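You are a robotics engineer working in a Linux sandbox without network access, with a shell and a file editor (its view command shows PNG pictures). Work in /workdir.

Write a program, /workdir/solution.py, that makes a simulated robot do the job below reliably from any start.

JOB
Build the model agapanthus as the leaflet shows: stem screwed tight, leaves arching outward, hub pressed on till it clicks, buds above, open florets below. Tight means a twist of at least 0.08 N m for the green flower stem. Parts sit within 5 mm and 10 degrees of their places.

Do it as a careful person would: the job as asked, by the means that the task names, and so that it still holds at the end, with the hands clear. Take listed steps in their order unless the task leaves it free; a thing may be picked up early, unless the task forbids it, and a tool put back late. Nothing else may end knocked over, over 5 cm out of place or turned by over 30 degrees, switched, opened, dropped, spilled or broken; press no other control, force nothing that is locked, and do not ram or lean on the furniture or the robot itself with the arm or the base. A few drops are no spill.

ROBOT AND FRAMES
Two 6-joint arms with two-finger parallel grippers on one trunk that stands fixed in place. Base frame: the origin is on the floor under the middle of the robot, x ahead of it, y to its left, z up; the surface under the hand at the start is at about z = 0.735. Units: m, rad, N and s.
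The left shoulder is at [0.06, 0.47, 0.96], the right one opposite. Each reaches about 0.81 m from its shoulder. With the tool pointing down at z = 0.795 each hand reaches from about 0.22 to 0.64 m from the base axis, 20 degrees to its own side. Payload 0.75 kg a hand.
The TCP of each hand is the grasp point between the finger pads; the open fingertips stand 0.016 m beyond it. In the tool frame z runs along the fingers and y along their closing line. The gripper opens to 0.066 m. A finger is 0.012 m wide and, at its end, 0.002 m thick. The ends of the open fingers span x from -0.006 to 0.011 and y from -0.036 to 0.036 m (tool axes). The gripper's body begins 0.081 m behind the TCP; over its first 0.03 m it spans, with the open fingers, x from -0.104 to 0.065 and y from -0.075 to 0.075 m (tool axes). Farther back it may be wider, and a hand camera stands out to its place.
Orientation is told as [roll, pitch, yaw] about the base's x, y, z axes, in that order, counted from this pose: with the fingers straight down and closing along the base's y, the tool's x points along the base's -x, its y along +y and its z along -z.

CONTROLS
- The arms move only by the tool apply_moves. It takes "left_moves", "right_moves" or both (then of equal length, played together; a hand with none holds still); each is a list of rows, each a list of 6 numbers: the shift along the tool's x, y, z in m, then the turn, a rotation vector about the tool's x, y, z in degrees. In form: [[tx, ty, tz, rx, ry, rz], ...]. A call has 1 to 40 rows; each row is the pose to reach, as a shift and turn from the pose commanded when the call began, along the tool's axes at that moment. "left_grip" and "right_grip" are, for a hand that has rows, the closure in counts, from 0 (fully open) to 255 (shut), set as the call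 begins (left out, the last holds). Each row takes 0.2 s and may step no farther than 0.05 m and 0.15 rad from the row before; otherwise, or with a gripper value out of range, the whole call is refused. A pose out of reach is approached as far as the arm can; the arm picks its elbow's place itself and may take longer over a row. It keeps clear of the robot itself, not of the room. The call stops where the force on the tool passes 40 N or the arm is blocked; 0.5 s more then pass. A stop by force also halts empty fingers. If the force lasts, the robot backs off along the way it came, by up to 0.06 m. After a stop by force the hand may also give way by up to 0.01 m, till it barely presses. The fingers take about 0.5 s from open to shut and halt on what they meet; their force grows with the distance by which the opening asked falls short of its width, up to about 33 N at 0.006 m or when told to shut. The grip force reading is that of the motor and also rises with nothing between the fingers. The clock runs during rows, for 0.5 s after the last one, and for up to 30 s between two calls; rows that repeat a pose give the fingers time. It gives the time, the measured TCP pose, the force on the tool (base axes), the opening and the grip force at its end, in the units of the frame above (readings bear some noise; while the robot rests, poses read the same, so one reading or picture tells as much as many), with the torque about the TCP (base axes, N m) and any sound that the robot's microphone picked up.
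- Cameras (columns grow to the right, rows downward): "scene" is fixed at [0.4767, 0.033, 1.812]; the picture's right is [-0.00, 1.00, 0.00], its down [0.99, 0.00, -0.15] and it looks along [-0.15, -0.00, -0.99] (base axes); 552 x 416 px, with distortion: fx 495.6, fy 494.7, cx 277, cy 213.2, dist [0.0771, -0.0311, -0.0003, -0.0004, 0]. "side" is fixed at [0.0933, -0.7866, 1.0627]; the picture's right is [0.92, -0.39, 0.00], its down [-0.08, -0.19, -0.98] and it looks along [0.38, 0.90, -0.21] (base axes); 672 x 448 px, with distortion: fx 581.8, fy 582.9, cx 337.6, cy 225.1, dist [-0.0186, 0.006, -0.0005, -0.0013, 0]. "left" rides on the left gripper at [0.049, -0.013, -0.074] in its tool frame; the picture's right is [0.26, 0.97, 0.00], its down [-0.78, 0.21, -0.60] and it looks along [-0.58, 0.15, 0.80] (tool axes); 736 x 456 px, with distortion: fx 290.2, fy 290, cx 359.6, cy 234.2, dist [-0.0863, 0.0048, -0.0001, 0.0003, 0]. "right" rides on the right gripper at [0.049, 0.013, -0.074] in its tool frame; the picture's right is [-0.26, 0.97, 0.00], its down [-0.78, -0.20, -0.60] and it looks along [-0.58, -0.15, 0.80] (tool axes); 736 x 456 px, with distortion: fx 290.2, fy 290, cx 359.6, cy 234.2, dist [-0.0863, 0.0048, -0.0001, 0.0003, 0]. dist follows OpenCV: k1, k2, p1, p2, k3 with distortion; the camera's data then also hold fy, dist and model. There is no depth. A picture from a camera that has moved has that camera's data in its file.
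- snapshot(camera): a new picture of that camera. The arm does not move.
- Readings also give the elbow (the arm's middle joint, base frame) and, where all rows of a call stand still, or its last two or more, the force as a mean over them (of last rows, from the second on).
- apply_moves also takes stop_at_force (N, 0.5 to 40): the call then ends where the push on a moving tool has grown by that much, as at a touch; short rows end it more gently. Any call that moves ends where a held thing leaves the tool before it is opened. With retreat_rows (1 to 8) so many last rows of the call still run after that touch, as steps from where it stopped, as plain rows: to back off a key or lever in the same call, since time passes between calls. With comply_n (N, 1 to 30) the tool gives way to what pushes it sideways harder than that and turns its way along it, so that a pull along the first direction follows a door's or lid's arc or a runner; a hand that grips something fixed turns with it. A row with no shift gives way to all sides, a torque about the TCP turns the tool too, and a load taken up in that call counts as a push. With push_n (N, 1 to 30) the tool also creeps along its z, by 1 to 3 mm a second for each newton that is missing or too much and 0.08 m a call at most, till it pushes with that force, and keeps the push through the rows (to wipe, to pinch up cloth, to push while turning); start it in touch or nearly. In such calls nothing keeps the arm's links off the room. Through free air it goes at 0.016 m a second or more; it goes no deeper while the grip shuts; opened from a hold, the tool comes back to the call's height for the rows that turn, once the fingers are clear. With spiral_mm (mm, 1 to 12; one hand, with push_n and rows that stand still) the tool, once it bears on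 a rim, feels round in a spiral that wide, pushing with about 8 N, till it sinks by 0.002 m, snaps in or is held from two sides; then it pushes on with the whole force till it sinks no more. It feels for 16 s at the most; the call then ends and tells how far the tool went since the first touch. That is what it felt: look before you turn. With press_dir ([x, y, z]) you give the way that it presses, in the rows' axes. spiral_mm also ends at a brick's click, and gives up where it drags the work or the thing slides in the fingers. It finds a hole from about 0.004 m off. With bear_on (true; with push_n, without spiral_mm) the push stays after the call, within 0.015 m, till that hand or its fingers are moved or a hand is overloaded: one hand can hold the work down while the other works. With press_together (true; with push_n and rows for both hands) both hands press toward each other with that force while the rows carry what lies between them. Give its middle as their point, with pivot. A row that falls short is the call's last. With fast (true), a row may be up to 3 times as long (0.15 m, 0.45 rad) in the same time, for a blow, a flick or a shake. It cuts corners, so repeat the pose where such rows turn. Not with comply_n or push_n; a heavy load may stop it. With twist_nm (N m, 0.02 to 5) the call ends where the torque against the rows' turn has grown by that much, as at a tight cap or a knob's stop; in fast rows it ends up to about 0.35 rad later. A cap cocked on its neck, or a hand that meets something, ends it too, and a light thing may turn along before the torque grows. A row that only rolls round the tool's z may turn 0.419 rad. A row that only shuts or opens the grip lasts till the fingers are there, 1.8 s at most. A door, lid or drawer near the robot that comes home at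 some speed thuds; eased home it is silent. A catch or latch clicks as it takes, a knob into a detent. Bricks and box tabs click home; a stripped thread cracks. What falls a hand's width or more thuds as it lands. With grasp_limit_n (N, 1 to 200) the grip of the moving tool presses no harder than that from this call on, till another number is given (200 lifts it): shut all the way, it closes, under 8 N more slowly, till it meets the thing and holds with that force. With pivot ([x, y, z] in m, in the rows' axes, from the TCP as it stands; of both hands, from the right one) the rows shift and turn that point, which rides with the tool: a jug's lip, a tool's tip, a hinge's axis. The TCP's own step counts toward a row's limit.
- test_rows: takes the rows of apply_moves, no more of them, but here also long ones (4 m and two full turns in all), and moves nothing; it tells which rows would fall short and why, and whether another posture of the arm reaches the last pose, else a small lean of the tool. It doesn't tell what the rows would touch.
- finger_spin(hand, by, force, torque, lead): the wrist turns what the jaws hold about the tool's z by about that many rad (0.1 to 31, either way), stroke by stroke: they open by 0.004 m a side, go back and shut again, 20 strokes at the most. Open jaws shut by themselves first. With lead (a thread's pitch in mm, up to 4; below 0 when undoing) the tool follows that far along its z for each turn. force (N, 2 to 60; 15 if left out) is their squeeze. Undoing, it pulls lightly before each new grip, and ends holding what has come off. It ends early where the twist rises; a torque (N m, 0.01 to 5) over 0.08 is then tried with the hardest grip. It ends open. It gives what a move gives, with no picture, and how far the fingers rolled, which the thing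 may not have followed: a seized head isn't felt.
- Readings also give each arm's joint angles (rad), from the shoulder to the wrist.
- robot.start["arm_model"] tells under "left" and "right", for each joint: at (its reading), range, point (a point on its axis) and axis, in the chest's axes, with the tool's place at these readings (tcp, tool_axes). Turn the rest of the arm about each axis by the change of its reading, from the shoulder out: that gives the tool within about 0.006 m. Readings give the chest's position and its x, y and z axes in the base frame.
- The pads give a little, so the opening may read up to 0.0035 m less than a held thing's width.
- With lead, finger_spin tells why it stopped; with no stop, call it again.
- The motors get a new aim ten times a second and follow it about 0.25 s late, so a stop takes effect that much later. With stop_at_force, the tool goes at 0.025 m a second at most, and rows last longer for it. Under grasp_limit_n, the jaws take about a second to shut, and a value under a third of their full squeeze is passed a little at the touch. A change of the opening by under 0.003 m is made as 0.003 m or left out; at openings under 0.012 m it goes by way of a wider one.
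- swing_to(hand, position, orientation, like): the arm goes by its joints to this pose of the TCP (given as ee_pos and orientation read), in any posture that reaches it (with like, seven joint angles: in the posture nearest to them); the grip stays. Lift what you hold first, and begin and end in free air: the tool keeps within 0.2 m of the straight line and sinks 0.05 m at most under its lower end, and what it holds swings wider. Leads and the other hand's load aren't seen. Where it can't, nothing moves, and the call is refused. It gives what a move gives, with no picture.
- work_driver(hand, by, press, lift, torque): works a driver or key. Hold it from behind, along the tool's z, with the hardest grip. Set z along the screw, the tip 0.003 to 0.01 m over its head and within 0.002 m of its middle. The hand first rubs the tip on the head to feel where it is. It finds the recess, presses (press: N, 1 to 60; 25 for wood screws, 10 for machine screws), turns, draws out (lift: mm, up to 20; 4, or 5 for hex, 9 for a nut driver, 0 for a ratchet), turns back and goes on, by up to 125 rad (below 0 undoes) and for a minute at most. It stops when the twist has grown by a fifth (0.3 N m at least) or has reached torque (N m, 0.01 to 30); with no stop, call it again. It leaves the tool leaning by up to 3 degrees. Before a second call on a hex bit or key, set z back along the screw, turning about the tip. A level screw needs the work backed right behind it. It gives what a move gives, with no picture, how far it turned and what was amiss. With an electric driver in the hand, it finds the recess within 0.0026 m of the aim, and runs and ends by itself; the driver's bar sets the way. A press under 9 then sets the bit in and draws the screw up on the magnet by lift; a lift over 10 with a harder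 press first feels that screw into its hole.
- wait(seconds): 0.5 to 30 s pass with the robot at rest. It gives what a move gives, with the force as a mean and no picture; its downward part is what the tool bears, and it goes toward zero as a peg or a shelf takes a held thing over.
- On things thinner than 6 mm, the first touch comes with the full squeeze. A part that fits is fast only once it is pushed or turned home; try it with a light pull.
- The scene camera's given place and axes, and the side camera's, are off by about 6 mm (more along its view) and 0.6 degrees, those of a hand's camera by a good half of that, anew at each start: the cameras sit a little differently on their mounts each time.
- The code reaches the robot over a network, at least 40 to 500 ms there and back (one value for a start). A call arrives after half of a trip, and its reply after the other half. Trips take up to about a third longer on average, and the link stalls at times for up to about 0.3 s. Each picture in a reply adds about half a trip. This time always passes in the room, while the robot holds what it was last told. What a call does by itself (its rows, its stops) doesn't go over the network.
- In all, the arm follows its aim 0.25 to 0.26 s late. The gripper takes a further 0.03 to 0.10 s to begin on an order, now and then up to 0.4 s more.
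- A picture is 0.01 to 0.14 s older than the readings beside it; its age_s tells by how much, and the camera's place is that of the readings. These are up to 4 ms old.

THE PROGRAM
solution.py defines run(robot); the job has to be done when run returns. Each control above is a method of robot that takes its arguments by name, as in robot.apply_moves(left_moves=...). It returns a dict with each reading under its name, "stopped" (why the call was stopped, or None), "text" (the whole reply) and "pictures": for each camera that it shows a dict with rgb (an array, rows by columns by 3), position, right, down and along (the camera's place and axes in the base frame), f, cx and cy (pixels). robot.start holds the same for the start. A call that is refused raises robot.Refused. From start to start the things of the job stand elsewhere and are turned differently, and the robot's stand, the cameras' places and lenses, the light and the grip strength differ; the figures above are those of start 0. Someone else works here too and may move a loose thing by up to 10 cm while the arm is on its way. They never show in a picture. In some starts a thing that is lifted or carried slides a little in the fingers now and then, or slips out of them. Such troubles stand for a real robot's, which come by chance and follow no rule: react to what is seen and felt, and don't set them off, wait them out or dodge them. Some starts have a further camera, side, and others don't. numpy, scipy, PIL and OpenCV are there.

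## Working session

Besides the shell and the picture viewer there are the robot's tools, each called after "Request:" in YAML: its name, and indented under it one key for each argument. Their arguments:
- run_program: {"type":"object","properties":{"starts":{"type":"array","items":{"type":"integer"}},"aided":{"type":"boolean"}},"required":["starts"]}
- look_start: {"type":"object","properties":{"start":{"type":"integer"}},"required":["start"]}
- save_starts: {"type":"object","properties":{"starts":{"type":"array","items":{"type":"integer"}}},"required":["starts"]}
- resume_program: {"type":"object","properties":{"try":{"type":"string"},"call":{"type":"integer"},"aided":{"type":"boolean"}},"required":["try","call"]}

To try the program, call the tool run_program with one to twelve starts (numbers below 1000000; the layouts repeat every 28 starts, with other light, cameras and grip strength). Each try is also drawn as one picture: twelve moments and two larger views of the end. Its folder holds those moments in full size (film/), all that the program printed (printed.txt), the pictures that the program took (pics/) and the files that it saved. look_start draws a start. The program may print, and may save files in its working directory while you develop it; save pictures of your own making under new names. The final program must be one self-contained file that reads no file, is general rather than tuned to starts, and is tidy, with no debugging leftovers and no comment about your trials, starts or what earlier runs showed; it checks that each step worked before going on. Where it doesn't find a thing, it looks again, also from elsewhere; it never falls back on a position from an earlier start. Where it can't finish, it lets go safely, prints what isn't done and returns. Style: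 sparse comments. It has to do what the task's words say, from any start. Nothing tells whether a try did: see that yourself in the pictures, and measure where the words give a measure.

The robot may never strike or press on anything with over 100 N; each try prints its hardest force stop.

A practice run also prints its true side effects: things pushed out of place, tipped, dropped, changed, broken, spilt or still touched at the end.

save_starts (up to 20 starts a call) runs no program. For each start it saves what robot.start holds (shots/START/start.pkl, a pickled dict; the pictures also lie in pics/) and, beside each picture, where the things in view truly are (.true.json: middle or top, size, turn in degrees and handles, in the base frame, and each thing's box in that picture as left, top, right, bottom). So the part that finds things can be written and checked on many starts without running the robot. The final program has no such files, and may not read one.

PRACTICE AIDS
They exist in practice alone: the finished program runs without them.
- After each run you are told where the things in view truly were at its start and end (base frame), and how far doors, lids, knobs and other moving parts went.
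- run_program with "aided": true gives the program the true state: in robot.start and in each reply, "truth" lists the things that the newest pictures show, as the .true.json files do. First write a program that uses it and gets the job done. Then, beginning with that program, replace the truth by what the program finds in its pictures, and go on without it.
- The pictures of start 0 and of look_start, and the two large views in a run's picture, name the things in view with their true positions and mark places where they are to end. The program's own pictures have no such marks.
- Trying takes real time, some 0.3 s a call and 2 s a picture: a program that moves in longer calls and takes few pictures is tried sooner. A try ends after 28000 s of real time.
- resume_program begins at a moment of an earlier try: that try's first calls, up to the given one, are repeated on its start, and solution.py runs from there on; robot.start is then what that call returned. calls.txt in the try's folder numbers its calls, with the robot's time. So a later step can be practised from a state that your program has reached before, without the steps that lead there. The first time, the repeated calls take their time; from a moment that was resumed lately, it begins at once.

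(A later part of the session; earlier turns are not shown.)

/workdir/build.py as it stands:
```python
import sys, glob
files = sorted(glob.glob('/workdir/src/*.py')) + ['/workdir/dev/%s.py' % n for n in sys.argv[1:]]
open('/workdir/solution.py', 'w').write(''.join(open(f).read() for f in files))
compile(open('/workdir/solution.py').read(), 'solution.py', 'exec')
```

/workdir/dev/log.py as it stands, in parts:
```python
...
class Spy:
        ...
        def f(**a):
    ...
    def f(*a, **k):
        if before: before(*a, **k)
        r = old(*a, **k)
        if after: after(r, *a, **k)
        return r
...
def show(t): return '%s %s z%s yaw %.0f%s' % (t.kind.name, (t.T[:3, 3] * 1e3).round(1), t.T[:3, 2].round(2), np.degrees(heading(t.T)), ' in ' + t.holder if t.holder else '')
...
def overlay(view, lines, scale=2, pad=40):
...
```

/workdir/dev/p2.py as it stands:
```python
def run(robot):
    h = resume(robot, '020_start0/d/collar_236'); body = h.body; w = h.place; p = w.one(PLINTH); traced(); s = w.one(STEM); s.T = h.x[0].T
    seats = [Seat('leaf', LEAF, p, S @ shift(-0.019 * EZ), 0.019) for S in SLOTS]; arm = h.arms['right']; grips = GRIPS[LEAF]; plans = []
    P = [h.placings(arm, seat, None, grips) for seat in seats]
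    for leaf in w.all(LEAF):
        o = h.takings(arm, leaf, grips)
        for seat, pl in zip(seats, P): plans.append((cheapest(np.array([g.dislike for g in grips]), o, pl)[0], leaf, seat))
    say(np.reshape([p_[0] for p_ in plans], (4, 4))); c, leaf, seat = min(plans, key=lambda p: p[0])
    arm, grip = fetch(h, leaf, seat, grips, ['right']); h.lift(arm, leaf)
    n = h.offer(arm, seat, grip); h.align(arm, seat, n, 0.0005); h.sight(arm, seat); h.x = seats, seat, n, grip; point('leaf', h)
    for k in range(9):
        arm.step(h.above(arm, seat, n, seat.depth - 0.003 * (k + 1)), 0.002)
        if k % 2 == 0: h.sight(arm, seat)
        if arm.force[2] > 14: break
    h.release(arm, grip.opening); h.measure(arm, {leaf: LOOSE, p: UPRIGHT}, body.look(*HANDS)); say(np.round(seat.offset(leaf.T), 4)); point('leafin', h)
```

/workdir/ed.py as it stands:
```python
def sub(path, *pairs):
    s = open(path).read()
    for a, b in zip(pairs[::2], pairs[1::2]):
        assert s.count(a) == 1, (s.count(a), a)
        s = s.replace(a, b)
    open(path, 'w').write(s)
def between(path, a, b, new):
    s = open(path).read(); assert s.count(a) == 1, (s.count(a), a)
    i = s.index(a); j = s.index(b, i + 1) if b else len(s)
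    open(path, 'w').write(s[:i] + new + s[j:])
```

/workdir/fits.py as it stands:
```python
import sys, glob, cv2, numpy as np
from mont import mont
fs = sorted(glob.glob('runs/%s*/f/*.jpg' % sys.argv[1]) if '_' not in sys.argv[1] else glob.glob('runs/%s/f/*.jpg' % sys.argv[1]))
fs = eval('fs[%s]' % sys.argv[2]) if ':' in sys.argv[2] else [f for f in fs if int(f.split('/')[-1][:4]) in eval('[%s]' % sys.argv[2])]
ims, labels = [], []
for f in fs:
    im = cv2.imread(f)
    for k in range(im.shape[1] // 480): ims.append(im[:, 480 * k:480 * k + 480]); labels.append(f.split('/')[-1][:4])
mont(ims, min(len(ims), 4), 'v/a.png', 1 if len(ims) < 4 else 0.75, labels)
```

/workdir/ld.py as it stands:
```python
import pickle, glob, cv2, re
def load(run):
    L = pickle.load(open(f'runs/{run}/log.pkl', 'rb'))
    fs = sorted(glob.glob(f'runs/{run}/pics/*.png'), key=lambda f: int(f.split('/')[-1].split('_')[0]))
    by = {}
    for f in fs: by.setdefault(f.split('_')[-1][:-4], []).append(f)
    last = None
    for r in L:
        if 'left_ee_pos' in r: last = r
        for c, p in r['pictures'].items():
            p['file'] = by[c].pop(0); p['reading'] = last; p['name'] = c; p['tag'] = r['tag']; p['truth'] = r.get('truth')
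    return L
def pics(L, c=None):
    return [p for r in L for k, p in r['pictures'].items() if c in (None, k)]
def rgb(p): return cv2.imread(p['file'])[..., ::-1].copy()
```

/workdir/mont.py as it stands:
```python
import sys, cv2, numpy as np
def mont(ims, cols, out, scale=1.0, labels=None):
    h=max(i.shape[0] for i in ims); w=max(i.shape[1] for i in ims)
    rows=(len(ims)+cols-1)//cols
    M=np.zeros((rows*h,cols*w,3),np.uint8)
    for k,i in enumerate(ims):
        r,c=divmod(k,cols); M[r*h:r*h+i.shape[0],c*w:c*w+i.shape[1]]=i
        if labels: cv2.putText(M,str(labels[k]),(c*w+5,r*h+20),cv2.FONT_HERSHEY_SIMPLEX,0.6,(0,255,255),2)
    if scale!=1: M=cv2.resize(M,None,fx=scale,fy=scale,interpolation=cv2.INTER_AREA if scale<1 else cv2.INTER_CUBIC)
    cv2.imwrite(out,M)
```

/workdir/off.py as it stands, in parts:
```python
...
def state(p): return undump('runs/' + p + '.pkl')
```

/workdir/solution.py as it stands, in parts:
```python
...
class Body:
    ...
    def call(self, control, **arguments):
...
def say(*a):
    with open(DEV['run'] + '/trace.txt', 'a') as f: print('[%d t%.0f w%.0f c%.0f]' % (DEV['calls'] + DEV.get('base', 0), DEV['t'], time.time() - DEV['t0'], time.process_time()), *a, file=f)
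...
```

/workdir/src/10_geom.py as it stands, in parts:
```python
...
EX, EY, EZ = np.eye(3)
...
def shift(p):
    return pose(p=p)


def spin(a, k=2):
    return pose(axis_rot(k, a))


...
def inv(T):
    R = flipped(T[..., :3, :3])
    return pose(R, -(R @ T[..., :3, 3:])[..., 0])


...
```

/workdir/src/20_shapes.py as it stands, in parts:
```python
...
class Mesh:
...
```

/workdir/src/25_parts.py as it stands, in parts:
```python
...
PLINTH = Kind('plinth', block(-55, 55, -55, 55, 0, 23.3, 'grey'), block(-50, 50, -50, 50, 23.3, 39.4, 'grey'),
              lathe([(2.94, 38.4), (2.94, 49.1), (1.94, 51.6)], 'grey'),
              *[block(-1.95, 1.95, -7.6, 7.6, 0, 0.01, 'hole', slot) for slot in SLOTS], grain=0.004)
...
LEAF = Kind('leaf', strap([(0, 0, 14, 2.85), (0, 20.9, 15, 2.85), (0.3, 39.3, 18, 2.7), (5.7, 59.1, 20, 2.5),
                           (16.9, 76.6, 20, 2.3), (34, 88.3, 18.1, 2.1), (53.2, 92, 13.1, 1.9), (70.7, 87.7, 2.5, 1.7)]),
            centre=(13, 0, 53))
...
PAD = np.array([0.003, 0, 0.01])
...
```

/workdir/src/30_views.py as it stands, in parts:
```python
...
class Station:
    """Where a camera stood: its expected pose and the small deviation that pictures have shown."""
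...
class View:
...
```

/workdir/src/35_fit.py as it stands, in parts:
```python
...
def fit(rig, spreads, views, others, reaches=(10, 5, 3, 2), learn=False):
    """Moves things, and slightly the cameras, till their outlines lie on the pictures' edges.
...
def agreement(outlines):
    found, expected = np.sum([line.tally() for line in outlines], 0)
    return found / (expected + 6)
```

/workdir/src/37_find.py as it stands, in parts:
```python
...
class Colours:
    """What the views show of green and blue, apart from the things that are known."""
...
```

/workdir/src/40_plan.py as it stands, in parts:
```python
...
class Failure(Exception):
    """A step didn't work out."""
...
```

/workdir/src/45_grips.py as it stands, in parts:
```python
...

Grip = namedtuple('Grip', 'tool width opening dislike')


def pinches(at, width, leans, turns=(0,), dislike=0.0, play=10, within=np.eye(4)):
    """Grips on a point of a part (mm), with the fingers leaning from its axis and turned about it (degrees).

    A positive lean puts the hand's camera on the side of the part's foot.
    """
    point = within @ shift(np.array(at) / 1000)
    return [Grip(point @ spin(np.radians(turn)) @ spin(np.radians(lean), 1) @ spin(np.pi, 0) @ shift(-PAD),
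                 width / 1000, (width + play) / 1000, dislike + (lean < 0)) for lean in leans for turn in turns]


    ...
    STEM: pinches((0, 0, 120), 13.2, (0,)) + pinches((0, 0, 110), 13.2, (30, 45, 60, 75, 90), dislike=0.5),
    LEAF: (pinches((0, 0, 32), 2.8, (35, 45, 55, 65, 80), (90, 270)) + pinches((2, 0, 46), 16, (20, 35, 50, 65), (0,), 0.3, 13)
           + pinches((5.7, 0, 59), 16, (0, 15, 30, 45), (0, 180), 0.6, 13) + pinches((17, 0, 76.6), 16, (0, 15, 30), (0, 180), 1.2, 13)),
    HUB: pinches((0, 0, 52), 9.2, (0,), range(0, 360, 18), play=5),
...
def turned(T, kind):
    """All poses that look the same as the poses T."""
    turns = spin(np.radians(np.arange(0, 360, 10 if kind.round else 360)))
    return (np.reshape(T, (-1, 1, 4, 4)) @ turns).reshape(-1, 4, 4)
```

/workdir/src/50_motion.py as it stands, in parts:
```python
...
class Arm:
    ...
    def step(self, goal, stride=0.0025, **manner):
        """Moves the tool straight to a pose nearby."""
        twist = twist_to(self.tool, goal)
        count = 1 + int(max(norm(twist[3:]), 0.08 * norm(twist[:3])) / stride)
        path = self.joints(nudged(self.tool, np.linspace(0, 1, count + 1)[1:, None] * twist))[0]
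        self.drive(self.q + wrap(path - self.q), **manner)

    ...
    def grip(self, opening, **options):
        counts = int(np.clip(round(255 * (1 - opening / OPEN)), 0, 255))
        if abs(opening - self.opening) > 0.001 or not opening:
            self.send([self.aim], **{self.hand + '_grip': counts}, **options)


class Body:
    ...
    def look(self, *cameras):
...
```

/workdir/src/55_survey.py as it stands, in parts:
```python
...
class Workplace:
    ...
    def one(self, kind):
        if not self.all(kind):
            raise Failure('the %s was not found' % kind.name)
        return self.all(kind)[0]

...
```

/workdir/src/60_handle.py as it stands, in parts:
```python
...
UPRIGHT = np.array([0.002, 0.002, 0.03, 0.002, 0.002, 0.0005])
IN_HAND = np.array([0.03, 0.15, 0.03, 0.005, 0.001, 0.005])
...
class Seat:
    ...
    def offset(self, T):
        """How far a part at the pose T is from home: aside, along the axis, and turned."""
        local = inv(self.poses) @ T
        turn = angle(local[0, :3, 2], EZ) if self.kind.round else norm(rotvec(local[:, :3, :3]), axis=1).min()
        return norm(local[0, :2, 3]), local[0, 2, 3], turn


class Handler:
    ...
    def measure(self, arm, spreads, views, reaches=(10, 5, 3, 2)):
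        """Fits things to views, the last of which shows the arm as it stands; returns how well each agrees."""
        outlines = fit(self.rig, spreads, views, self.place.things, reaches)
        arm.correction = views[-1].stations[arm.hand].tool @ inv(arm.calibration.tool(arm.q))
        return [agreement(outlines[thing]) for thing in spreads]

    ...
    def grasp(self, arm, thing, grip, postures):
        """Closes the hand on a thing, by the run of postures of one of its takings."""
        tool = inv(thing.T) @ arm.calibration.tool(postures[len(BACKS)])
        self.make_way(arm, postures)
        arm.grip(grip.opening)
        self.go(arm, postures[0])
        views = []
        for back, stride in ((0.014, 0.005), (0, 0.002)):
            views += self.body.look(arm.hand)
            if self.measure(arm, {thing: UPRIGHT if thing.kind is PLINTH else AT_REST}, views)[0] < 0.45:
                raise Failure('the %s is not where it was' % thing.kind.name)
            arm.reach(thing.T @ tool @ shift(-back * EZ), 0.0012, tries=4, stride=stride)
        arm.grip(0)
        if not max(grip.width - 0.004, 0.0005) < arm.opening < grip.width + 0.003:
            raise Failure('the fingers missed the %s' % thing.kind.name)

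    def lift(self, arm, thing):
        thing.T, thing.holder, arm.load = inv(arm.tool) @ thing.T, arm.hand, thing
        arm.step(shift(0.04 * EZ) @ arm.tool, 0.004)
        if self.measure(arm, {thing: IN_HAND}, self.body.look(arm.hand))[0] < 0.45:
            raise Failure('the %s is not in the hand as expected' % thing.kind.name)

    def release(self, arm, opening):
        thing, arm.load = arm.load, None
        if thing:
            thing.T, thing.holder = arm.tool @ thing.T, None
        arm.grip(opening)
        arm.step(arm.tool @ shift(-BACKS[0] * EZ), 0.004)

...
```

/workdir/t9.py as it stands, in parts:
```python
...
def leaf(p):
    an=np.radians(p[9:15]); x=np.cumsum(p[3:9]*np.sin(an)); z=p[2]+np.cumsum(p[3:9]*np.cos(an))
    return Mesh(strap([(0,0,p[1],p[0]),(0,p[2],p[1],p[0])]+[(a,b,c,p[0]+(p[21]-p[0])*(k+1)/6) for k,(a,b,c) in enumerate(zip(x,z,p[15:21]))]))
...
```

Request:
resume_program:
  try: "020_start0"
  call: 236
  aided: true

```text
start 0: the program crashed; ended at 436 s after 11 calls; force stops 0; side effects: model leaf is still touched; picture: runs/021_start0/film.png
truly, at the start (base frame, m): stone plinth middle [0.5, 0.041, 0.761], turned -113.0 degrees; strap leaf middle [0.375, -0.302, 0.786], turned -90.0 degrees; strap leaf middle [0.425, -0.302, 0.786], turned -90.0 degrees; strap leaf middle [0.475, -0.302, 0.786], turned -90.0 degrees; strap leaf middle [0.525, -0.302, 0.786], turned -90.0 degrees; purple bud middle [0.388, 0.398, 0.778], turned -88.0 degrees; purple bud middle [0.389, 0.333, 0.778], turned -88.0 degrees; purple bud middle [0.391, 0.268, 0.778], turned -88.0 degrees; purple bud middle [0.393, 0.203, 0.778], turned -88.0 degrees; purple bud middle [0.458, 0.4, 0.778], turned -88.0 degrees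; purple bud middle [0.459, 0.335, 0.778], turned -88.0 degrees; open blue floret middle [0.321, 0.105, 0.745], turned 54.0 degrees; open blue floret middle [0.264, 0.162, 0.739], turned 114.0 degrees; open blue floret middle [0.414, 0.444, 0.745], turned 82.0 degrees; open blue floret middle [0.569, 0.178, 0.745], turned -66.0 degrees; open blue floret middle [0.573, 0.242, 0.745], turned 173.0 degrees
truly, at the end (base frame, m): stone plinth middle [0.395, 0.028, 0.761], turned -123.0 degrees; strap leaf middle [0.375, -0.302, 0.786], turned -90.0 degrees; strap leaf middle [0.425, -0.302, 0.786], turned -90.0 degrees; strap leaf middle [0.473, -0.302, 0.826], turned -90.0 degrees; strap leaf middle [0.525, -0.302, 0.786], turned -90.0 degrees; purple bud middle [0.388, 0.398, 0.778], turned -88.0 degrees; purple bud middle [0.389, 0.333, 0.778], turned -88.0 degrees; purple bud middle [0.391, 0.268, 0.778], turned -88.0 degrees; purple bud middle [0.393, 0.203, 0.778], turned -88.0 degrees; purple bud middle [0.458, 0.4, 0.778], turned -88.0 degrees; purple bud middle [0.459, 0.335, 0.778], turned -88.0 degrees; open blue floret middle [0.321, 0.105, 0.745], turned 54.0 degrees; open blue floret middle [0.264, 0.162, 0.739], turned 114.0 degrees; open blue floret middle [0.414, 0.444, 0.745], turned 82.0 degrees; open blue floret middle [0.569, 0.178, 0.745], turned -66.0 degrees; open blue floret middle [0.573, 0.242, 0.745], turned 173.0 degrees
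Traceback (most recent call last):
  File "solution.py", line 1774, in run
    arm, grip = fetch(h, leaf, seat, grips, ['right']); h.lift(arm, leaf)
                                                        ~~~~~~^^^^^^^^^^^
  File "solution.py", line 1623, in lift
    raise Failure('the %s is not in the hand as expected' % thing.kind.name)
<run_path>.Failure: the leaf is not in the hand as expected
```

```bash
cd /workdir; cut -c1-200 runs/021_start0/trace.txt | tail -n +12; python fits.py 021 -6:
```

```text
[244 t432 w38 c1]   drive 1 [-0.3 -0.6 -0.9] [3.1 0.2 0.1] 0.0285 
[245 t434 w39 c1] grip right 0.0141
[246 t436 w42 c1]   drive 11 [-0.4 -0.1 -1.4] [ 0.   0.1 -2.4] 0.0141 
[247 t436 w43 c1] measure [0.36] leaf [ 8.7 -2.8 65.3] z[-0.2   0.01 -0.98] yaw 0 in right
```

View /workdir/v/a.png

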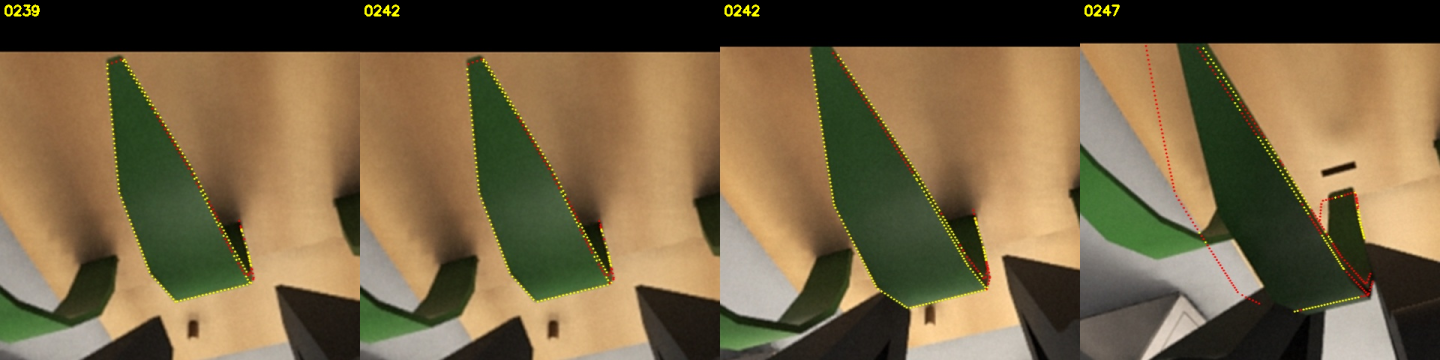

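```bash
cd /workdir; cat > e_.py <<'EOF'
from ed import *
between('src/60_handle.py', "    def lift(self", "    def release(", '''    def lift(self, arm, thing, grip):
        guesses = turned(inv(grip.tool), thing.kind)
        thing.T, thing.holder, arm.load = inv(grip.tool), arm.hand, thing
        arm.step(shift(0.04 * EZ) @ arm.tool, 0.004)
        self.find_load(arm, self.body.look(arm.hand))

    def find_load(self, arm, views):
        """Measures how the load lies between the pads, where it may have slid and swung."""
        thing, best = arm.load, (0, None)
        slips = self.rng.normal(size=(1500, 3)) * [0.005, 0.3, 0.005] * self.rng.uniform(0.1, 2, (1500, 1))
        guesses = shift(PAD) @ spin(slips[:, 1], 1) @ shift(slips * [1, 0, 1] - PAD) @ thing.T
        likeness = Colours(views, []).likeness(thing.kind, views[0].stations[arm.hand].tool @ guesses, views)
        for thing.T in [thing.T, *guesses[np.argsort(-likeness)[:6]]]:
            score = self.measure(arm, {thing: IN_HAND}, views, (24, 12, 6, 3, 2))[0]
            best = max(best, (score, thing.T), key=lambda pair: pair[0])
            if score > 0.7:
                break
        if best[0] < 0.45:
            raise Failure('the %s is not in the hand as expected' % thing.kind.name)
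        thing.T = best[1]

''')
sub('src/60_handle.py', "        guesses = turned(inv(grip.tool), thing.kind)\n", "")
sub('dev/p2.py', "h.lift(arm, leaf)", "h.lift(arm, leaf, grip)")
EOF
python e_.py; python build.py log x p2
```

```text
(no output)
```

Request:
resume_program:
  try: "020_start0"
  call: 236
  aided: true

```text
start 0: the program crashed; ended at 463 s after 36 calls; force stops 0; side effects: model leaf is still touched; picture: runs/022_start0/film.png
truly, at the start (base frame, m): stone plinth middle [0.5, 0.041, 0.761], turned -113.0 degrees; strap leaf middle [0.375, -0.302, 0.786], turned -90.0 degrees; strap leaf middle [0.425, -0.302, 0.786], turned -90.0 degrees; strap leaf middle [0.475, -0.302, 0.786], turned -90.0 degrees; strap leaf middle [0.525, -0.302, 0.786], turned -90.0 degrees; purple bud middle [0.388, 0.398, 0.778], turned -88.0 degrees; purple bud middle [0.389, 0.333, 0.778], turned -88.0 degrees; purple bud middle [0.391, 0.268, 0.778], turned -88.0 degrees; purple bud middle [0.393, 0.203, 0.778], turned -88.0 degrees; purple bud middle [0.458, 0.4, 0.778], turned -88.0 degrees; purple bud middle [0.459, 0.335, 0.778], turned -88.0 degrees; open blue floret middle [0.321, 0.105, 0.745], turned 54.0 degrees; open blue floret middle [0.264, 0.162, 0.739], turned 114.0 degrees; open blue floret middle [0.414, 0.444, 0.745], turned 82.0 degrees; open blue floret middle [0.569, 0.178, 0.745], turned -66.0 degrees; open blue floret middle [0.573, 0.242, 0.745], turned 173.0 degrees
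truly, at the end (base frame, m): stone plinth middle [0.395, 0.028, 0.761], turned -123.0 degrees; strap leaf middle [0.375, -0.302, 0.786], turned -90.0 degrees; strap leaf middle [0.425, -0.302, 0.786], turned -90.0 degrees; strap leaf middle [0.361, -0.023, 0.825], turned -125.0 degrees; strap leaf middle [0.525, -0.302, 0.786], turned -90.0 degrees; purple bud middle [0.388, 0.398, 0.778], turned -88.0 degrees; purple bud middle [0.389, 0.333, 0.778], turned -88.0 degrees; purple bud middle [0.391, 0.268, 0.778], turned -88.0 degrees; purple bud middle [0.393, 0.203, 0.778], turned -88.0 degrees; purple bud middle [0.458, 0.4, 0.778], turned -88.0 degrees; purple bud middle [0.459, 0.335, 0.778], turned -88.0 degrees; open blue floret middle [0.321, 0.105, 0.745], turned 54.0 degrees; open blue floret middle [0.264, 0.162, 0.739], turned 114.0 degrees; open blue floret middle [0.414, 0.444, 0.745], turned 82.0 degrees; open blue floret middle [0.569, 0.178, 0.745], turned -66.0 degrees; open blue floret middle [0.573, 0.242, 0.745], turned 173.0 degrees
Traceback (most recent call last):
  File "solution.py", line 1792, in run
    if k % 2 == 0: h.sight(arm, seat)
                   ~~~~~~~^^^^^^^^^^^
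  File "solution.py", line 1741, in f
    r = old(*a, **k)
  File "solution.py", line 1661, in sight
    raise Failure('the %s or its seat is not where it should be' % arm.load.kind.name)
<run_path>.Failure: the leaf or its seat is not where it should be
```

```bash
cd /workdir; cut -c1-200 runs/022_start0/trace.txt | tail -n +12; python fits.py 022 -6:
```

```text
[244 t432 w20 c1]   drive 1 [ 0.1 -0.2 -0. ] [-1.8 -1.4 -0.8] 0.0285 
[245 t433 w21 c1] grip right 0.0141
[246 t436 w25 c1]   drive 11 [ 0.2 -0.2 -1.2] [ 0.4  0.2 -2.4] 0.0141 
[247 t436 w25 c1] measure [0.58] leaf [ 6.1 -3.3 75.4] z[-0.21  0.05 -0.98] yaw -4 in right
[247 t436 w25 c1] measure [0.27] leaf [-1.8 -2.3 62.7] z[-0.01  0.02 -1.  ] yaw 2 in right
[247 t436 w25 c1] measure [0.3] leaf [ 4.4 -2.5 61.7] z[-0.1   0.06 -0.99] yaw 0 in right
[247 t436 w26 c1] measure [0.46] leaf [-9.2 -1.  60.3] z[ 0.13 -0.05 -0.99] yaw 6 in right
[247 t436 w26 c1] measure [0.54] leaf [ 8.1 -3.3 72.1] z[-0.22  0.06 -0.97] yaw -4 in right
[247 t436 w26 c1] measure [0.29] leaf [-2.8 -2.4 63.6] z[-0.01  0.01 -1.  ] yaw 2 in right
[247 t436 w26 c2] measure [0.31] leaf [10.7 -2.3 64. ] z[-0.19  0.06 -0.98] yaw -0 in right
[249 t443 w32 c2] travel left [ 0.88  0.44  2.29  2.87  0.72 -2.24]
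[250 t447 w37 c2] travel right [0.95 0.67 1.23 0.06 1.04 0.14]
[252 t447 w39 c2] measure [0.53 0.93] leaf [10.7 -3.2 75.3] z[-0.25  0.05 -0.97] yaw -3 in right plinth [397.2  25.2 735.8] z[-0.    0.01  1.  ] yaw 57
[252 t447 w39 c2] sight aside 3.6 over mouth 17.5 turn 2.5
[253 t449 w41 c2]   drive 5 [-1.  -1.1 -1.7] [ 4.8  5.6 -1.3] 0.0141 
[254 t450 w42 c2]   drive 1 [0.3 0.8 0.2] [-1.5 -2.2 -0.8] 0.0141 
[256 t450 w44 c3] measure [0.43 0.91] leaf [14.2 -3.1 75.1] z[-0.28  0.04 -0.96] yaw -3 in right plinth [397.3  25.1 735.7] z[-0.    0.01  1.  ] yaw 58
[256 t450 w44 c3] sight aside 3.2 over mouth 6.3 turn 2.2
[257 t451 w45 c3]   drive 2 [ 0.  -0.8 -2.4] [ 4.   4.6 -0.5] 0.0141 
[258 t452 w46 c3]   drive 1 [-0.2 -0.7  0.1] [-1.6 -3.2 -0.7] 0.0141 
[259 t452 w47 c3]   drive 1 [0.3 0.2 0.4] [0.2 0.4 0.3] 0.0141 
[261 t452 w49 c3] measure [0.52 0.93] leaf [15.7 -3.1 71.5] z[-0.3   0.06 -0.95] yaw -3 in right plinth [397.2  25.3 735.4] z[-0.    0.01  1.  ] yaw 58
[261 t452 w49 c3] sight aside 2.9 over mouth 5.7 turn 2.0
[261 t452 w49 c3] POINT leaf_261
[262 t454 w51 c3]   drive 5 [1.2 1.2 1.7] [ 2.3  1.5 10.5] 0.0141 
[264 t454 w53 c3] measure [0.49 0.93] leaf [15.4 -2.9 68.4] z[-0.3   0.07 -0.95] yaw -3 in right plinth [397.5  25.1 735.4] z[-0.    0.01  1.  ] yaw 57
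[264 t454 w53 c3] sight aside 1.0 over mouth 1.3 turn 0.2
[265 t456 w55 c3]   drive 4 [1.7 2.  7.9] [-1.9 -0.8 13.5] 0.0141 
[266 t458 w57 c3]   drive 6 [ 1.9  2.6 11. ] [-0.4  0.3 10.9] 0.0141 
[268 t458 w59 c3] measure [0.48 0.92] leaf [18.5 -2.8 67.3] z[-0.35  0.07 -0.93] yaw -3 in right plinth [397.4  25.  735.4] z[-0.    0.01  1.  ] yaw 57
[268 t458 w59 c3] sight aside 1.5 over mouth 1.9 turn 1.8
[269 t461 w62 c3]   drive 8 [ 1.5  2.6 14.1] [1.9 2.2 6.6] 0.0141 
[270 t463 w65 c3]   drive 9 [ 3.2  4.8 17.2] [-3.2 -3.4 13.1] 0.0141 
[272 t463 w67 c3] measure [0.36 0.92] leaf [24.  -3.2 64.8] z[-0.42  0.08 -0.9 ] yaw -3 in right plinth [397.5  25.1 735.3] z[-0.    0.01  1.  ] yaw 57
```

View /workdir/v/a.png

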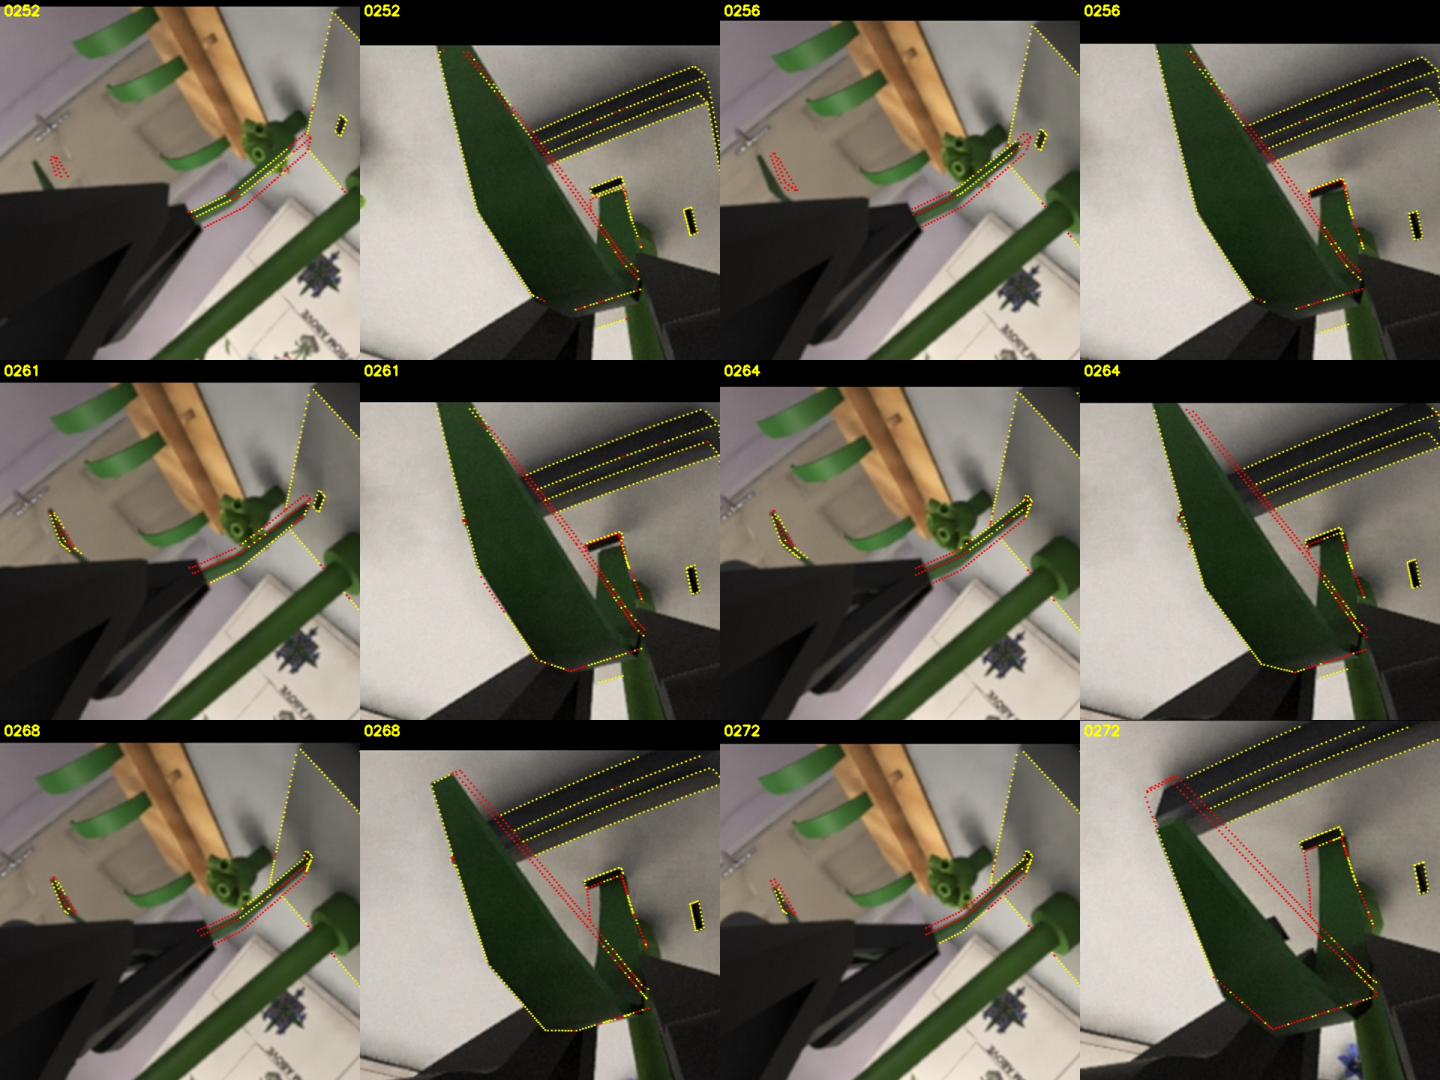

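```bash
cd /workdir
cat > t18.py <<'EOF'
from off import *
h = state('022_start0/d/leaf_261'); arm = h.arms['right']; leaf = arm.load; p = h.place.one(PLINTH)
import json
fs = sorted(glob.glob('runs/022_start0/pics/*.png'), key=lambda f: int(f.split('/')[-1].split('_')[0]))[-8:-6]
st = {k: Station((0.0015, 0.0005), calibration=a.calibration, q=a.q) for k, a in h.arms.items()}
V = [View(dict(json.load(open(f[:-4] + '.json')), rgb=cv2.imread(f)[..., ::-1]), f.split('_')[-1][:-4], st, {k: a.opening for k, a in h.arms.items()}) for f in fs]
ims = []
for s in (0.65, 0.7, 0.75, 0.8, 0.85):
    leaf.mesh = Mesh(*[(c * [1, s, 1], f, t) for c, f, t in LEAF.mesh.bodies]); leaf.T = inv(h.x[3].tool)
    r = fit(h.rig, {leaf: IN_HAND, p: UPRIGHT}, V, h.place.things, (24, 12, 6, 3, 2)); print(s, agreement(r[leaf]), show(leaf), np.round(h.x[1].offset(st['right'].tool @ leaf.T), 4))
    if s in (0.7, 0.75): ims += [overlay(v, [l for t in r for l in r[t] if l.view is v]) for v in V]
mont(ims, 4, 'v/a.png', 0.75)
EOF
python t18.py
```

```text
0.65 0.691358024691358 leaf [12.5 -0.3 66.6] z[-0.25 -0.01 -0.97] yaw 2 in right [0.0026 0.0287 0.0945]
0.7 0.7746031746031746 leaf [12.5 -0.2 67. ] z[-0.25  0.01 -0.97] yaw -0 in right [0.0027 0.0284 0.0593]
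0.75 0.8785942492012779 leaf [12.4 -0.2 68.3] z[-0.26 -0.   -0.97] yaw -0 in right [0.0026 0.0279 0.0658]
0.8 0.8354430379746836 leaf [12.4  0.2 69.8] z[-0.26 -0.01 -0.97] yaw 0 in right [0.0029 0.0274 0.0756]
0.85 0.6476190476190476 leaf [12.7  0.9 70.6] z[-0.27 -0.03 -0.96] yaw 1 in right [0.0036 0.0269 0.0981]
```

View /workdir/v/a.png

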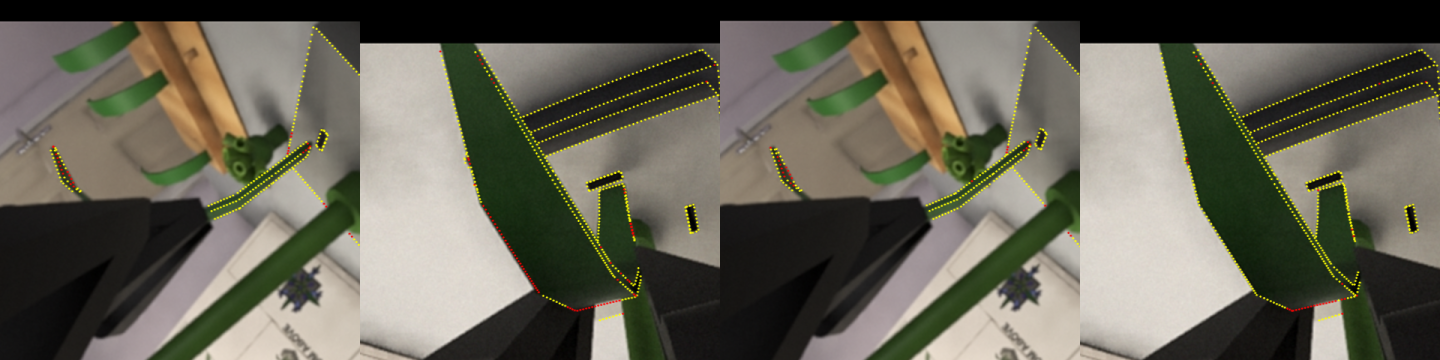

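```bash
cd /workdir; cat > e_.py <<'EOF'
from ed import *
sub('src/45_grips.py', "'tool width opening dislike'", "'tool width opening force dislike'", "play=10, within", "play=10, force=200, within", "(width + play) / 1000, dislike", "(width + play) / 1000, force, dislike",
 "16, (20, 35, 50, 65), (0,), 0.3, 13)", "18.7, (20, 35, 50, 65), (0,), 0.3, force=4)", "16, (0, 15, 30, 45), (0, 180), 0.6, 13)", "20, (0, 15, 30, 45), (0, 180), 0.6, force=4)", "16, (0, 15, 30), (0, 180), 1.2, 13)", "20, (0, 15, 30), (0, 180), 1.2, force=4)")
sub('src/60_handle.py', "        arm.grip(0)\n        if not max(grip.width - 0.004", "        arm.grip(0, grasp_limit_n=grip.force)\n        if not max(grip.width - 0.007")
sub('dev/p2.py', "h.lift(arm, leaf, grip)\n", """h.lift(arm, leaf, grip)
    for f in (4, 6, 8):
        arm.grip(0, grasp_limit_n=f); r = body.call('wait', seconds=1); V = body.look('right'); sc = []
        for s_ in (0.75, 0.8, 0.85, 0.9, 0.95, 1):
            leaf.mesh = Mesh(*[(c * [1, s_, 1], f_, t) for c, f_, t in LEAF.mesh.bodies]); leaf.T = inv(grip.tool)
            sc.append((agreement(fit(h.rig, {leaf: IN_HAND}, V, [], (24, 12, 6, 3, 2))[leaf]), s_, leaf.mesh, leaf.T))
        say('force', f, r['right_gripper_force'], arm.opening, [round(x[0], 2) for x in sc]); leaf.mesh, leaf.T = max(sc)[2:]
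""")
EOF
python e_.py; python build.py log x p2; sed -i 's/if best\[0\] < 0.45/if best[0] < 0.1/' solution.py
```

```text
(no output)
```

Request:
resume_program:
  try: "020_start0"
  call: 236
  aided: true

```text
start 0: the program crashed; ended at 421 s after 0 calls; force stops 0; side effects: none; picture: runs/023_start0/film.png
truly, at the start (base frame, m): stone plinth middle [0.5, 0.041, 0.761], turned -113.0 degrees; strap leaf middle [0.375, -0.302, 0.786], turned -90.0 degrees; strap leaf middle [0.425, -0.302, 0.786], turned -90.0 degrees; strap leaf middle [0.475, -0.302, 0.786], turned -90.0 degrees; strap leaf middle [0.525, -0.302, 0.786], turned -90.0 degrees; purple bud middle [0.388, 0.398, 0.778], turned -88.0 degrees; purple bud middle [0.389, 0.333, 0.778], turned -88.0 degrees; purple bud middle [0.391, 0.268, 0.778], turned -88.0 degrees; purple bud middle [0.393, 0.203, 0.778], turned -88.0 degrees; purple bud middle [0.458, 0.4, 0.778], turned -88.0 degrees; purple bud middle [0.459, 0.335, 0.778], turned -88.0 degrees; open blue floret middle [0.321, 0.105, 0.745], turned 54.0 degrees; open blue floret middle [0.264, 0.162, 0.739], turned 114.0 degrees; open blue floret middle [0.414, 0.444, 0.745], turned 82.0 degrees; open blue floret middle [0.569, 0.178, 0.745], turned -66.0 degrees; open blue floret middle [0.573, 0.242, 0.745], turned 173.0 degrees
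truly, at the end (base frame, m): stone plinth middle [0.395, 0.028, 0.761], turned -123.0 degrees; strap leaf middle [0.375, -0.302, 0.786], turned -90.0 degrees; strap leaf middle [0.425, -0.302, 0.786], turned -90.0 degrees; strap leaf middle [0.475, -0.302, 0.786], turned -90.0 degrees; strap leaf middle [0.525, -0.302, 0.786], turned -90.0 degrees; purple bud middle [0.388, 0.398, 0.778], turned -88.0 degrees; purple bud middle [0.389, 0.333, 0.778], turned -88.0 degrees; purple bud middle [0.391, 0.268, 0.778], turned -88.0 degrees; purple bud middle [0.393, 0.203, 0.778], turned -88.0 degrees; purple bud middle [0.458, 0.4, 0.778], turned -88.0 degrees; purple bud middle [0.459, 0.335, 0.778], turned -88.0 degrees; open blue floret middle [0.321, 0.105, 0.745], turned 54.0 degrees; open blue floret middle [0.264, 0.162, 0.739], turned 114.0 degrees; open blue floret middle [0.414, 0.444, 0.745], turned 82.0 degrees; open blue floret middle [0.569, 0.178, 0.745], turned -66.0 degrees; open blue floret middle [0.573, 0.242, 0.745], turned 173.0 degrees
Traceback (most recent call last):
  File "solution.py", line 1781, in run
    h = resume(robot, '020_start0/d/collar_236'); body = h.body; w = h.place; p = w.one(PLINTH); traced(); s = w.one(STEM); s.T = h.x[0].T
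  File "solution.py", line 1751, in resume
    Spy(robot); h = undump('/workdir/runs/' + path + '.pkl'); h.body.read(robot.start); DEV['base'] = getattr(h, 'call_number', 57); return h
                    ~~~~~~^^^^^^^^^^^^^^^^^^^^^^^^^^^^^^^^^^
  File "solution.py", line 1707, in undump
    def undump(path): return Un(open(path, 'rb')).load()
                             ~~~~~~~~~~~~~~~~~~~~~~~~~^^
TypeError: Grip.__new__() missing 1 required positional argument: 'dislike'
```

```bash
cd /workdir; cut -c1-200 runs/023_start0/trace.txt | tail -n +12; python fits.py 023 -4:
```

```text
cut: runs/023_start0/trace.txt: No such file or directory
Traceback (most recent call last):
  File "/workdir/fits.py", line 9, in <module>
    mont(ims, min(len(ims), 4), 'v/a.png', 1 if len(ims) < 4 else 0.75, labels)
    ~~~~^^^^^^^^^^^^^^^^^^^^^^^^^^^^^^^^^^^^^^^^^^^^^^^^^^^^^^^^^^^^^^^^^^^^^^^
  File "/workdir/mont.py", line 3, in mont
    h=max(i.shape[0] for i in ims); w=max(i.shape[1] for i in ims)
ValueError: max() iterable argument is empty
```

View /workdir/v/a.png

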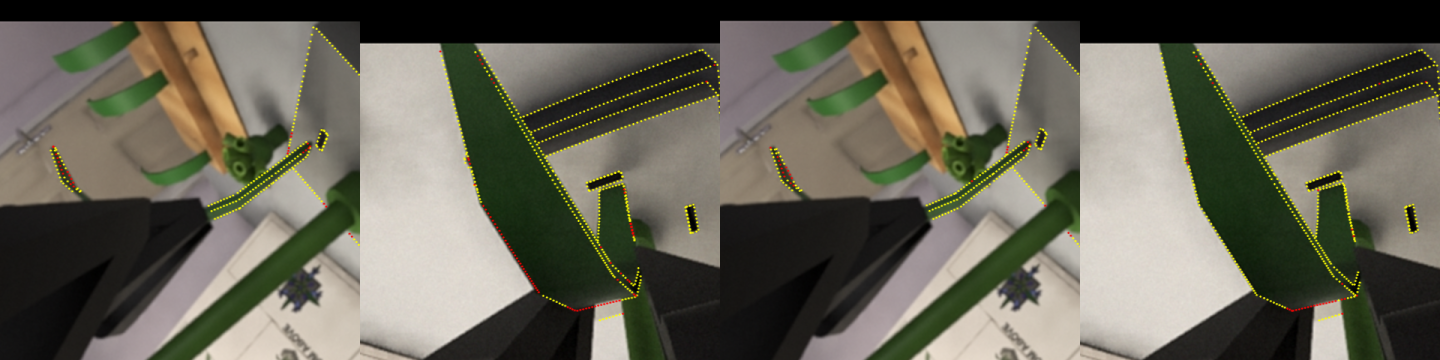

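```bash
cd /workdir; sed -i 's/^IDS = /Grip.__new__.__defaults__ = (0,) * 3\nIDS = /' dev/log.py; python build.py log x p2; sed -i 's/if best\[0\] < 0.45/if best[0] < 0.1/' solution.py; python -c "
from off import *
state('020_start0/d/collar_236')"
```

```text
(no output)
```

Request:
resume_program:
  try: "020_start0"
  call: 236
  aided: true

```text
start 0: the program crashed; ended at 479 s after 56 calls; force stops 0; side effects: model leaf is still touched; picture: runs/024_start0/film.png
truly, at the start (base frame, m): stone plinth middle [0.5, 0.041, 0.761], turned -113.0 degrees; strap leaf middle [0.375, -0.302, 0.786], turned -90.0 degrees; strap leaf middle [0.425, -0.302, 0.786], turned -90.0 degrees; strap leaf middle [0.475, -0.302, 0.786], turned -90.0 degrees; strap leaf middle [0.525, -0.302, 0.786], turned -90.0 degrees; purple bud middle [0.388, 0.398, 0.778], turned -88.0 degrees; purple bud middle [0.389, 0.333, 0.778], turned -88.0 degrees; purple bud middle [0.391, 0.268, 0.778], turned -88.0 degrees; purple bud middle [0.393, 0.203, 0.778], turned -88.0 degrees; purple bud middle [0.458, 0.4, 0.778], turned -88.0 degrees; purple bud middle [0.459, 0.335, 0.778], turned -88.0 degrees; open blue floret middle [0.321, 0.105, 0.745], turned 54.0 degrees; open blue floret middle [0.264, 0.162, 0.739], turned 114.0 degrees; open blue floret middle [0.414, 0.444, 0.745], turned 82.0 degrees; open blue floret middle [0.569, 0.178, 0.745], turned -66.0 degrees; open blue floret middle [0.573, 0.242, 0.745], turned 173.0 degrees
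truly, at the end (base frame, m): stone plinth middle [0.395, 0.028, 0.761], turned -123.0 degrees; strap leaf middle [0.375, -0.302, 0.786], turned -90.0 degrees; strap leaf middle [0.425, -0.302, 0.786], turned -90.0 degrees; strap leaf middle [0.359, -0.028, 0.807], turned -122.0 degrees; strap leaf middle [0.525, -0.302, 0.786], turned -90.0 degrees; purple bud middle [0.388, 0.398, 0.778], turned -88.0 degrees; purple bud middle [0.389, 0.333, 0.778], turned -88.0 degrees; purple bud middle [0.391, 0.268, 0.778], turned -88.0 degrees; purple bud middle [0.393, 0.203, 0.778], turned -88.0 degrees; purple bud middle [0.458, 0.4, 0.778], turned -88.0 degrees; purple bud middle [0.459, 0.335, 0.778], turned -88.0 degrees; open blue floret middle [0.321, 0.105, 0.745], turned 54.0 degrees; open blue floret middle [0.264, 0.162, 0.739], turned 114.0 degrees; open blue floret middle [0.414, 0.444, 0.745], turned 82.0 degrees; open blue floret middle [0.569, 0.178, 0.745], turned -66.0 degrees; open blue floret middle [0.573, 0.242, 0.745], turned 173.0 degrees
Traceback (most recent call last):
  File "solution.py", line 1799, in run
    if k % 2 == 0: h.sight(arm, seat)
                   ~~~~~~~^^^^^^^^^^^
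  File "solution.py", line 1742, in f
    r = old(*a, **k)
  File "solution.py", line 1661, in sight
    raise Failure('the %s or its seat is not where it should be' % arm.load.kind.name)
<run_path>.Failure: the leaf or its seat is not where it should be
```

```bash
cd /workdir; cut -c1-200 runs/024_start0/trace.txt | tail -n +12; python fits.py 024 -4:
```

```text
[244 t433 w19 c1]   drive 8 [1.7 1.3 1.8] [-3.3 -1.6  1.7] 0.0296 
[245 t433 w19 c1]   drive 1 [ 0.   0.4 -0.2] [2.6 1.  0. ] 0.0296 
[246 t435 w21 c1] grip right 0.0178
[247 t438 w24 c1]   drive 11 [-0.4 -0.1 -0. ] [-0.7  0.1 -2.9] 0.0178 
[248 t438 w25 c1] measure [0.65] leaf [10.7 -3.5 70.1] z[-0.25  0.05 -0.97] yaw -1 in right
[248 t438 w25 c1] measure [0.55] leaf [-1.8 -2.5 70.7] z[-0.11  0.01 -0.99] yaw -1 in right
[248 t438 w25 c1] measure [0.58] leaf [-4.6 -2.5 69.3] z[-0.08  0.02 -1.  ] yaw -1 in right
[248 t438 w25 c1] measure [0.62] leaf [ 2.7 -2.7 70.9] z[-0.16  0.02 -0.99] yaw -1 in right
[248 t438 w25 c1] measure [0.47] leaf [-9.1 -2.1 70.3] z[-0.   -0.01 -1.  ] yaw -2 in right
[248 t438 w25 c1] measure [0.64] leaf [ 4.  -2.8 70.9] z[-0.18  0.02 -0.98] yaw -0 in right
[248 t438 w25 c1] measure [0.16] leaf [-20.8  -0.4  73.4] z[ 0.15  0.   -0.99] yaw 1 in right
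[249 t439 w26 c1] grip right 0.0178
[251 t441 w29 c2] force 4 4.1 0.0178 [np.float64(0.56), np.float64(0.62), np.float64(0.75), np.float64(0.79), np.float64(0.84), np.float64(0.76)]
[252 t442 w31 c2] grip right 0.0174
[254 t444 w33 c2] force 6 5.6 0.0174 [np.float64(0.6), np.float64(0.68), np.float64(0.78), np.float64(0.81), np.float64(0.77), np.float64(0.68)]
[255 t445 w34 c2] grip right 0.0174
[257 t447 w36 c2] force 8 5.2 0.0174 [np.float64(0.62), np.float64(0.69), np.float64(0.76), np.float64(0.81), np.float64(0.74), np.float64(0.71)]
[259 t454 w44 c2] travel left [ 0.94  0.36  2.19 -2.94  0.32  2.53]
[260 t458 w48 c3] travel right [0.95 0.67 1.26 0.07 0.98 0.05]
[262 t458 w50 c3] measure [0.89 0.94] leaf [10.9 -2.1 67.6] z[-0.25  0.03 -0.97] yaw 0 in right plinth [397.6  25.2 735.8] z[0. 0. 1.] yaw 57
[262 t458 w50 c3] sight aside 1.4 over mouth 17.5 turn 1.0
[263 t459 w52 c3]   drive 5 [ 0.2 -1.5  0.2] [0.1 0.6 1. ] 0.0174 
[264 t460 w52 c3]   drive 1 [ 0.1 -0.7 -0.8] [0.4 0.7 0.1] 0.0174 
[265 t461 w53 c3]   drive 1 [-0.4 -0.2 -0.2] [-0.5 -0.9 -0.4] 0.0174 
[267 t461 w55 c3] measure [0.89 0.97] leaf [10.9 -2.3 67.6] z[-0.25  0.03 -0.97] yaw 0 in right plinth [397.6  25.1 735.8] z[-0.  0.  1.] yaw 57
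[267 t461 w55 c3] sight aside 1.1 over mouth 6.2 turn 0.3
[268 t462 w56 c3]   drive 2 [0.7 0.4 2.6] [-2.5 -3.7  0.4] 0.0174 
[269 t463 w57 c3]   drive 1 [-0.6 -1.2 -2.6] [-0.2  0.5 -0.3] 0.0174 
[270 t464 w58 c3]   drive 1 [-0.1  0.1  1.3] [ 0.6  1.2 -0.3] 0.0174 
[271 t465 w59 c3]   drive 1 [-0.2 -0.  -0.1] [2.1 3.7 1.1] 0.0174 
[273 t465 w61 c3] measure [0.86 0.97] leaf [ 9.5 -2.1 67.8] z[-0.23  0.03 -0.97] yaw 0 in right plinth [397.6  25.2 735.7] z[-0.    0.01  1.  ] yaw 57
[273 t465 w61 c3] sight aside 0.8 over mouth 1.7 turn 1.5
[273 t465 w61 c3] POINT leaf_273
[274 t467 w62 c3]   drive 3 [-0.3 -0.5  1.1] [-3.5 -5.1 -0.2] 0.0174 
[276 t467 w64 c3] measure [0.85 0.95] leaf [10.1 -2.1 68. ] z[-0.23  0.03 -0.97] yaw 1 in right plinth [397.5  25.3 735.7] z[-0.    0.01  1.  ] yaw 57
[276 t467 w64 c3] sight aside 1.3 over mouth -2.5 turn 0.2
[277 t468 w65 c3]   drive 2 [-0.3 -0.4  1. ] [-1.2  0.1  0.9] 0.0174 
[278 t469 w67 c3]   drive 3 [-0.5 -0.7  0.6] [-0.7 -1.   2. ] 0.0174 
[280 t469 w69 c4] measure [0.89 0.97] leaf [ 9.7 -2.1 68. ] z[-0.23  0.03 -0.97] yaw 1 in right plinth [397.6  25.2 735.8] z[-0.    0.01  1.  ] yaw 57
[280 t469 w69 c4] sight aside 1.1 over mouth -9.0 turn 0.1
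[281 t470 w70 c4]   drive 2 [0.5 0.9 2.1] [-3.2 -5.3  0.9] 0.0174 
[282 t472 w72 c4]   drive 3 [0.3 0.2 0.2] [0.9 2.  4.8] 0.0174 
[284 t472 w74 c4] measure [0.84 0.97] leaf [11.3 -1.9 67.7] z[-0.25  0.02 -0.97] yaw 0 in right plinth [397.7  25.  735.9] z[-0.    0.01  1.  ] yaw 57
[284 t472 w74 c4] sight aside 1.0 over mouth -15.2 turn 1.1
[285 t473 w75 c4]   drive 2 [0.6 1.1 3. ] [2.9 4.8 1.3] 0.0174 
[286 t475 w77 c4]   drive 4 [1.3 1.5 5. ] [-0.3 -0.3  5.9] 0.0174 
[288 t475 w79 c4] measure [0.79 0.97] leaf [14.2 -1.7 66.1] z[-0.3   0.02 -0.95] yaw 0 in right plinth [397.6  25.1 735.9] z[-0.    0.01  1.  ] yaw 57
[288 t475 w79 c4] sight aside 1.1 over mouth -15.4 turn 2.4
[289 t476 w81 c4]   drive 5 [2.  2.5 7.9] [4.  4.5 3.7] 0.0174 
[290 t478 w84 c4]   drive 6 [1.6 1.9 5.5] [-1.7 -3.4  5. ] 0.0174 
[292 t478 w85 c4] measure [0.23 0.89] leaf [16.  -2.  61.4] z[-0.32  0.02 -0.95] yaw 3 in right plinth [397.5  25.  735.9] z[-0.    0.01  1.  ] yaw 57
```

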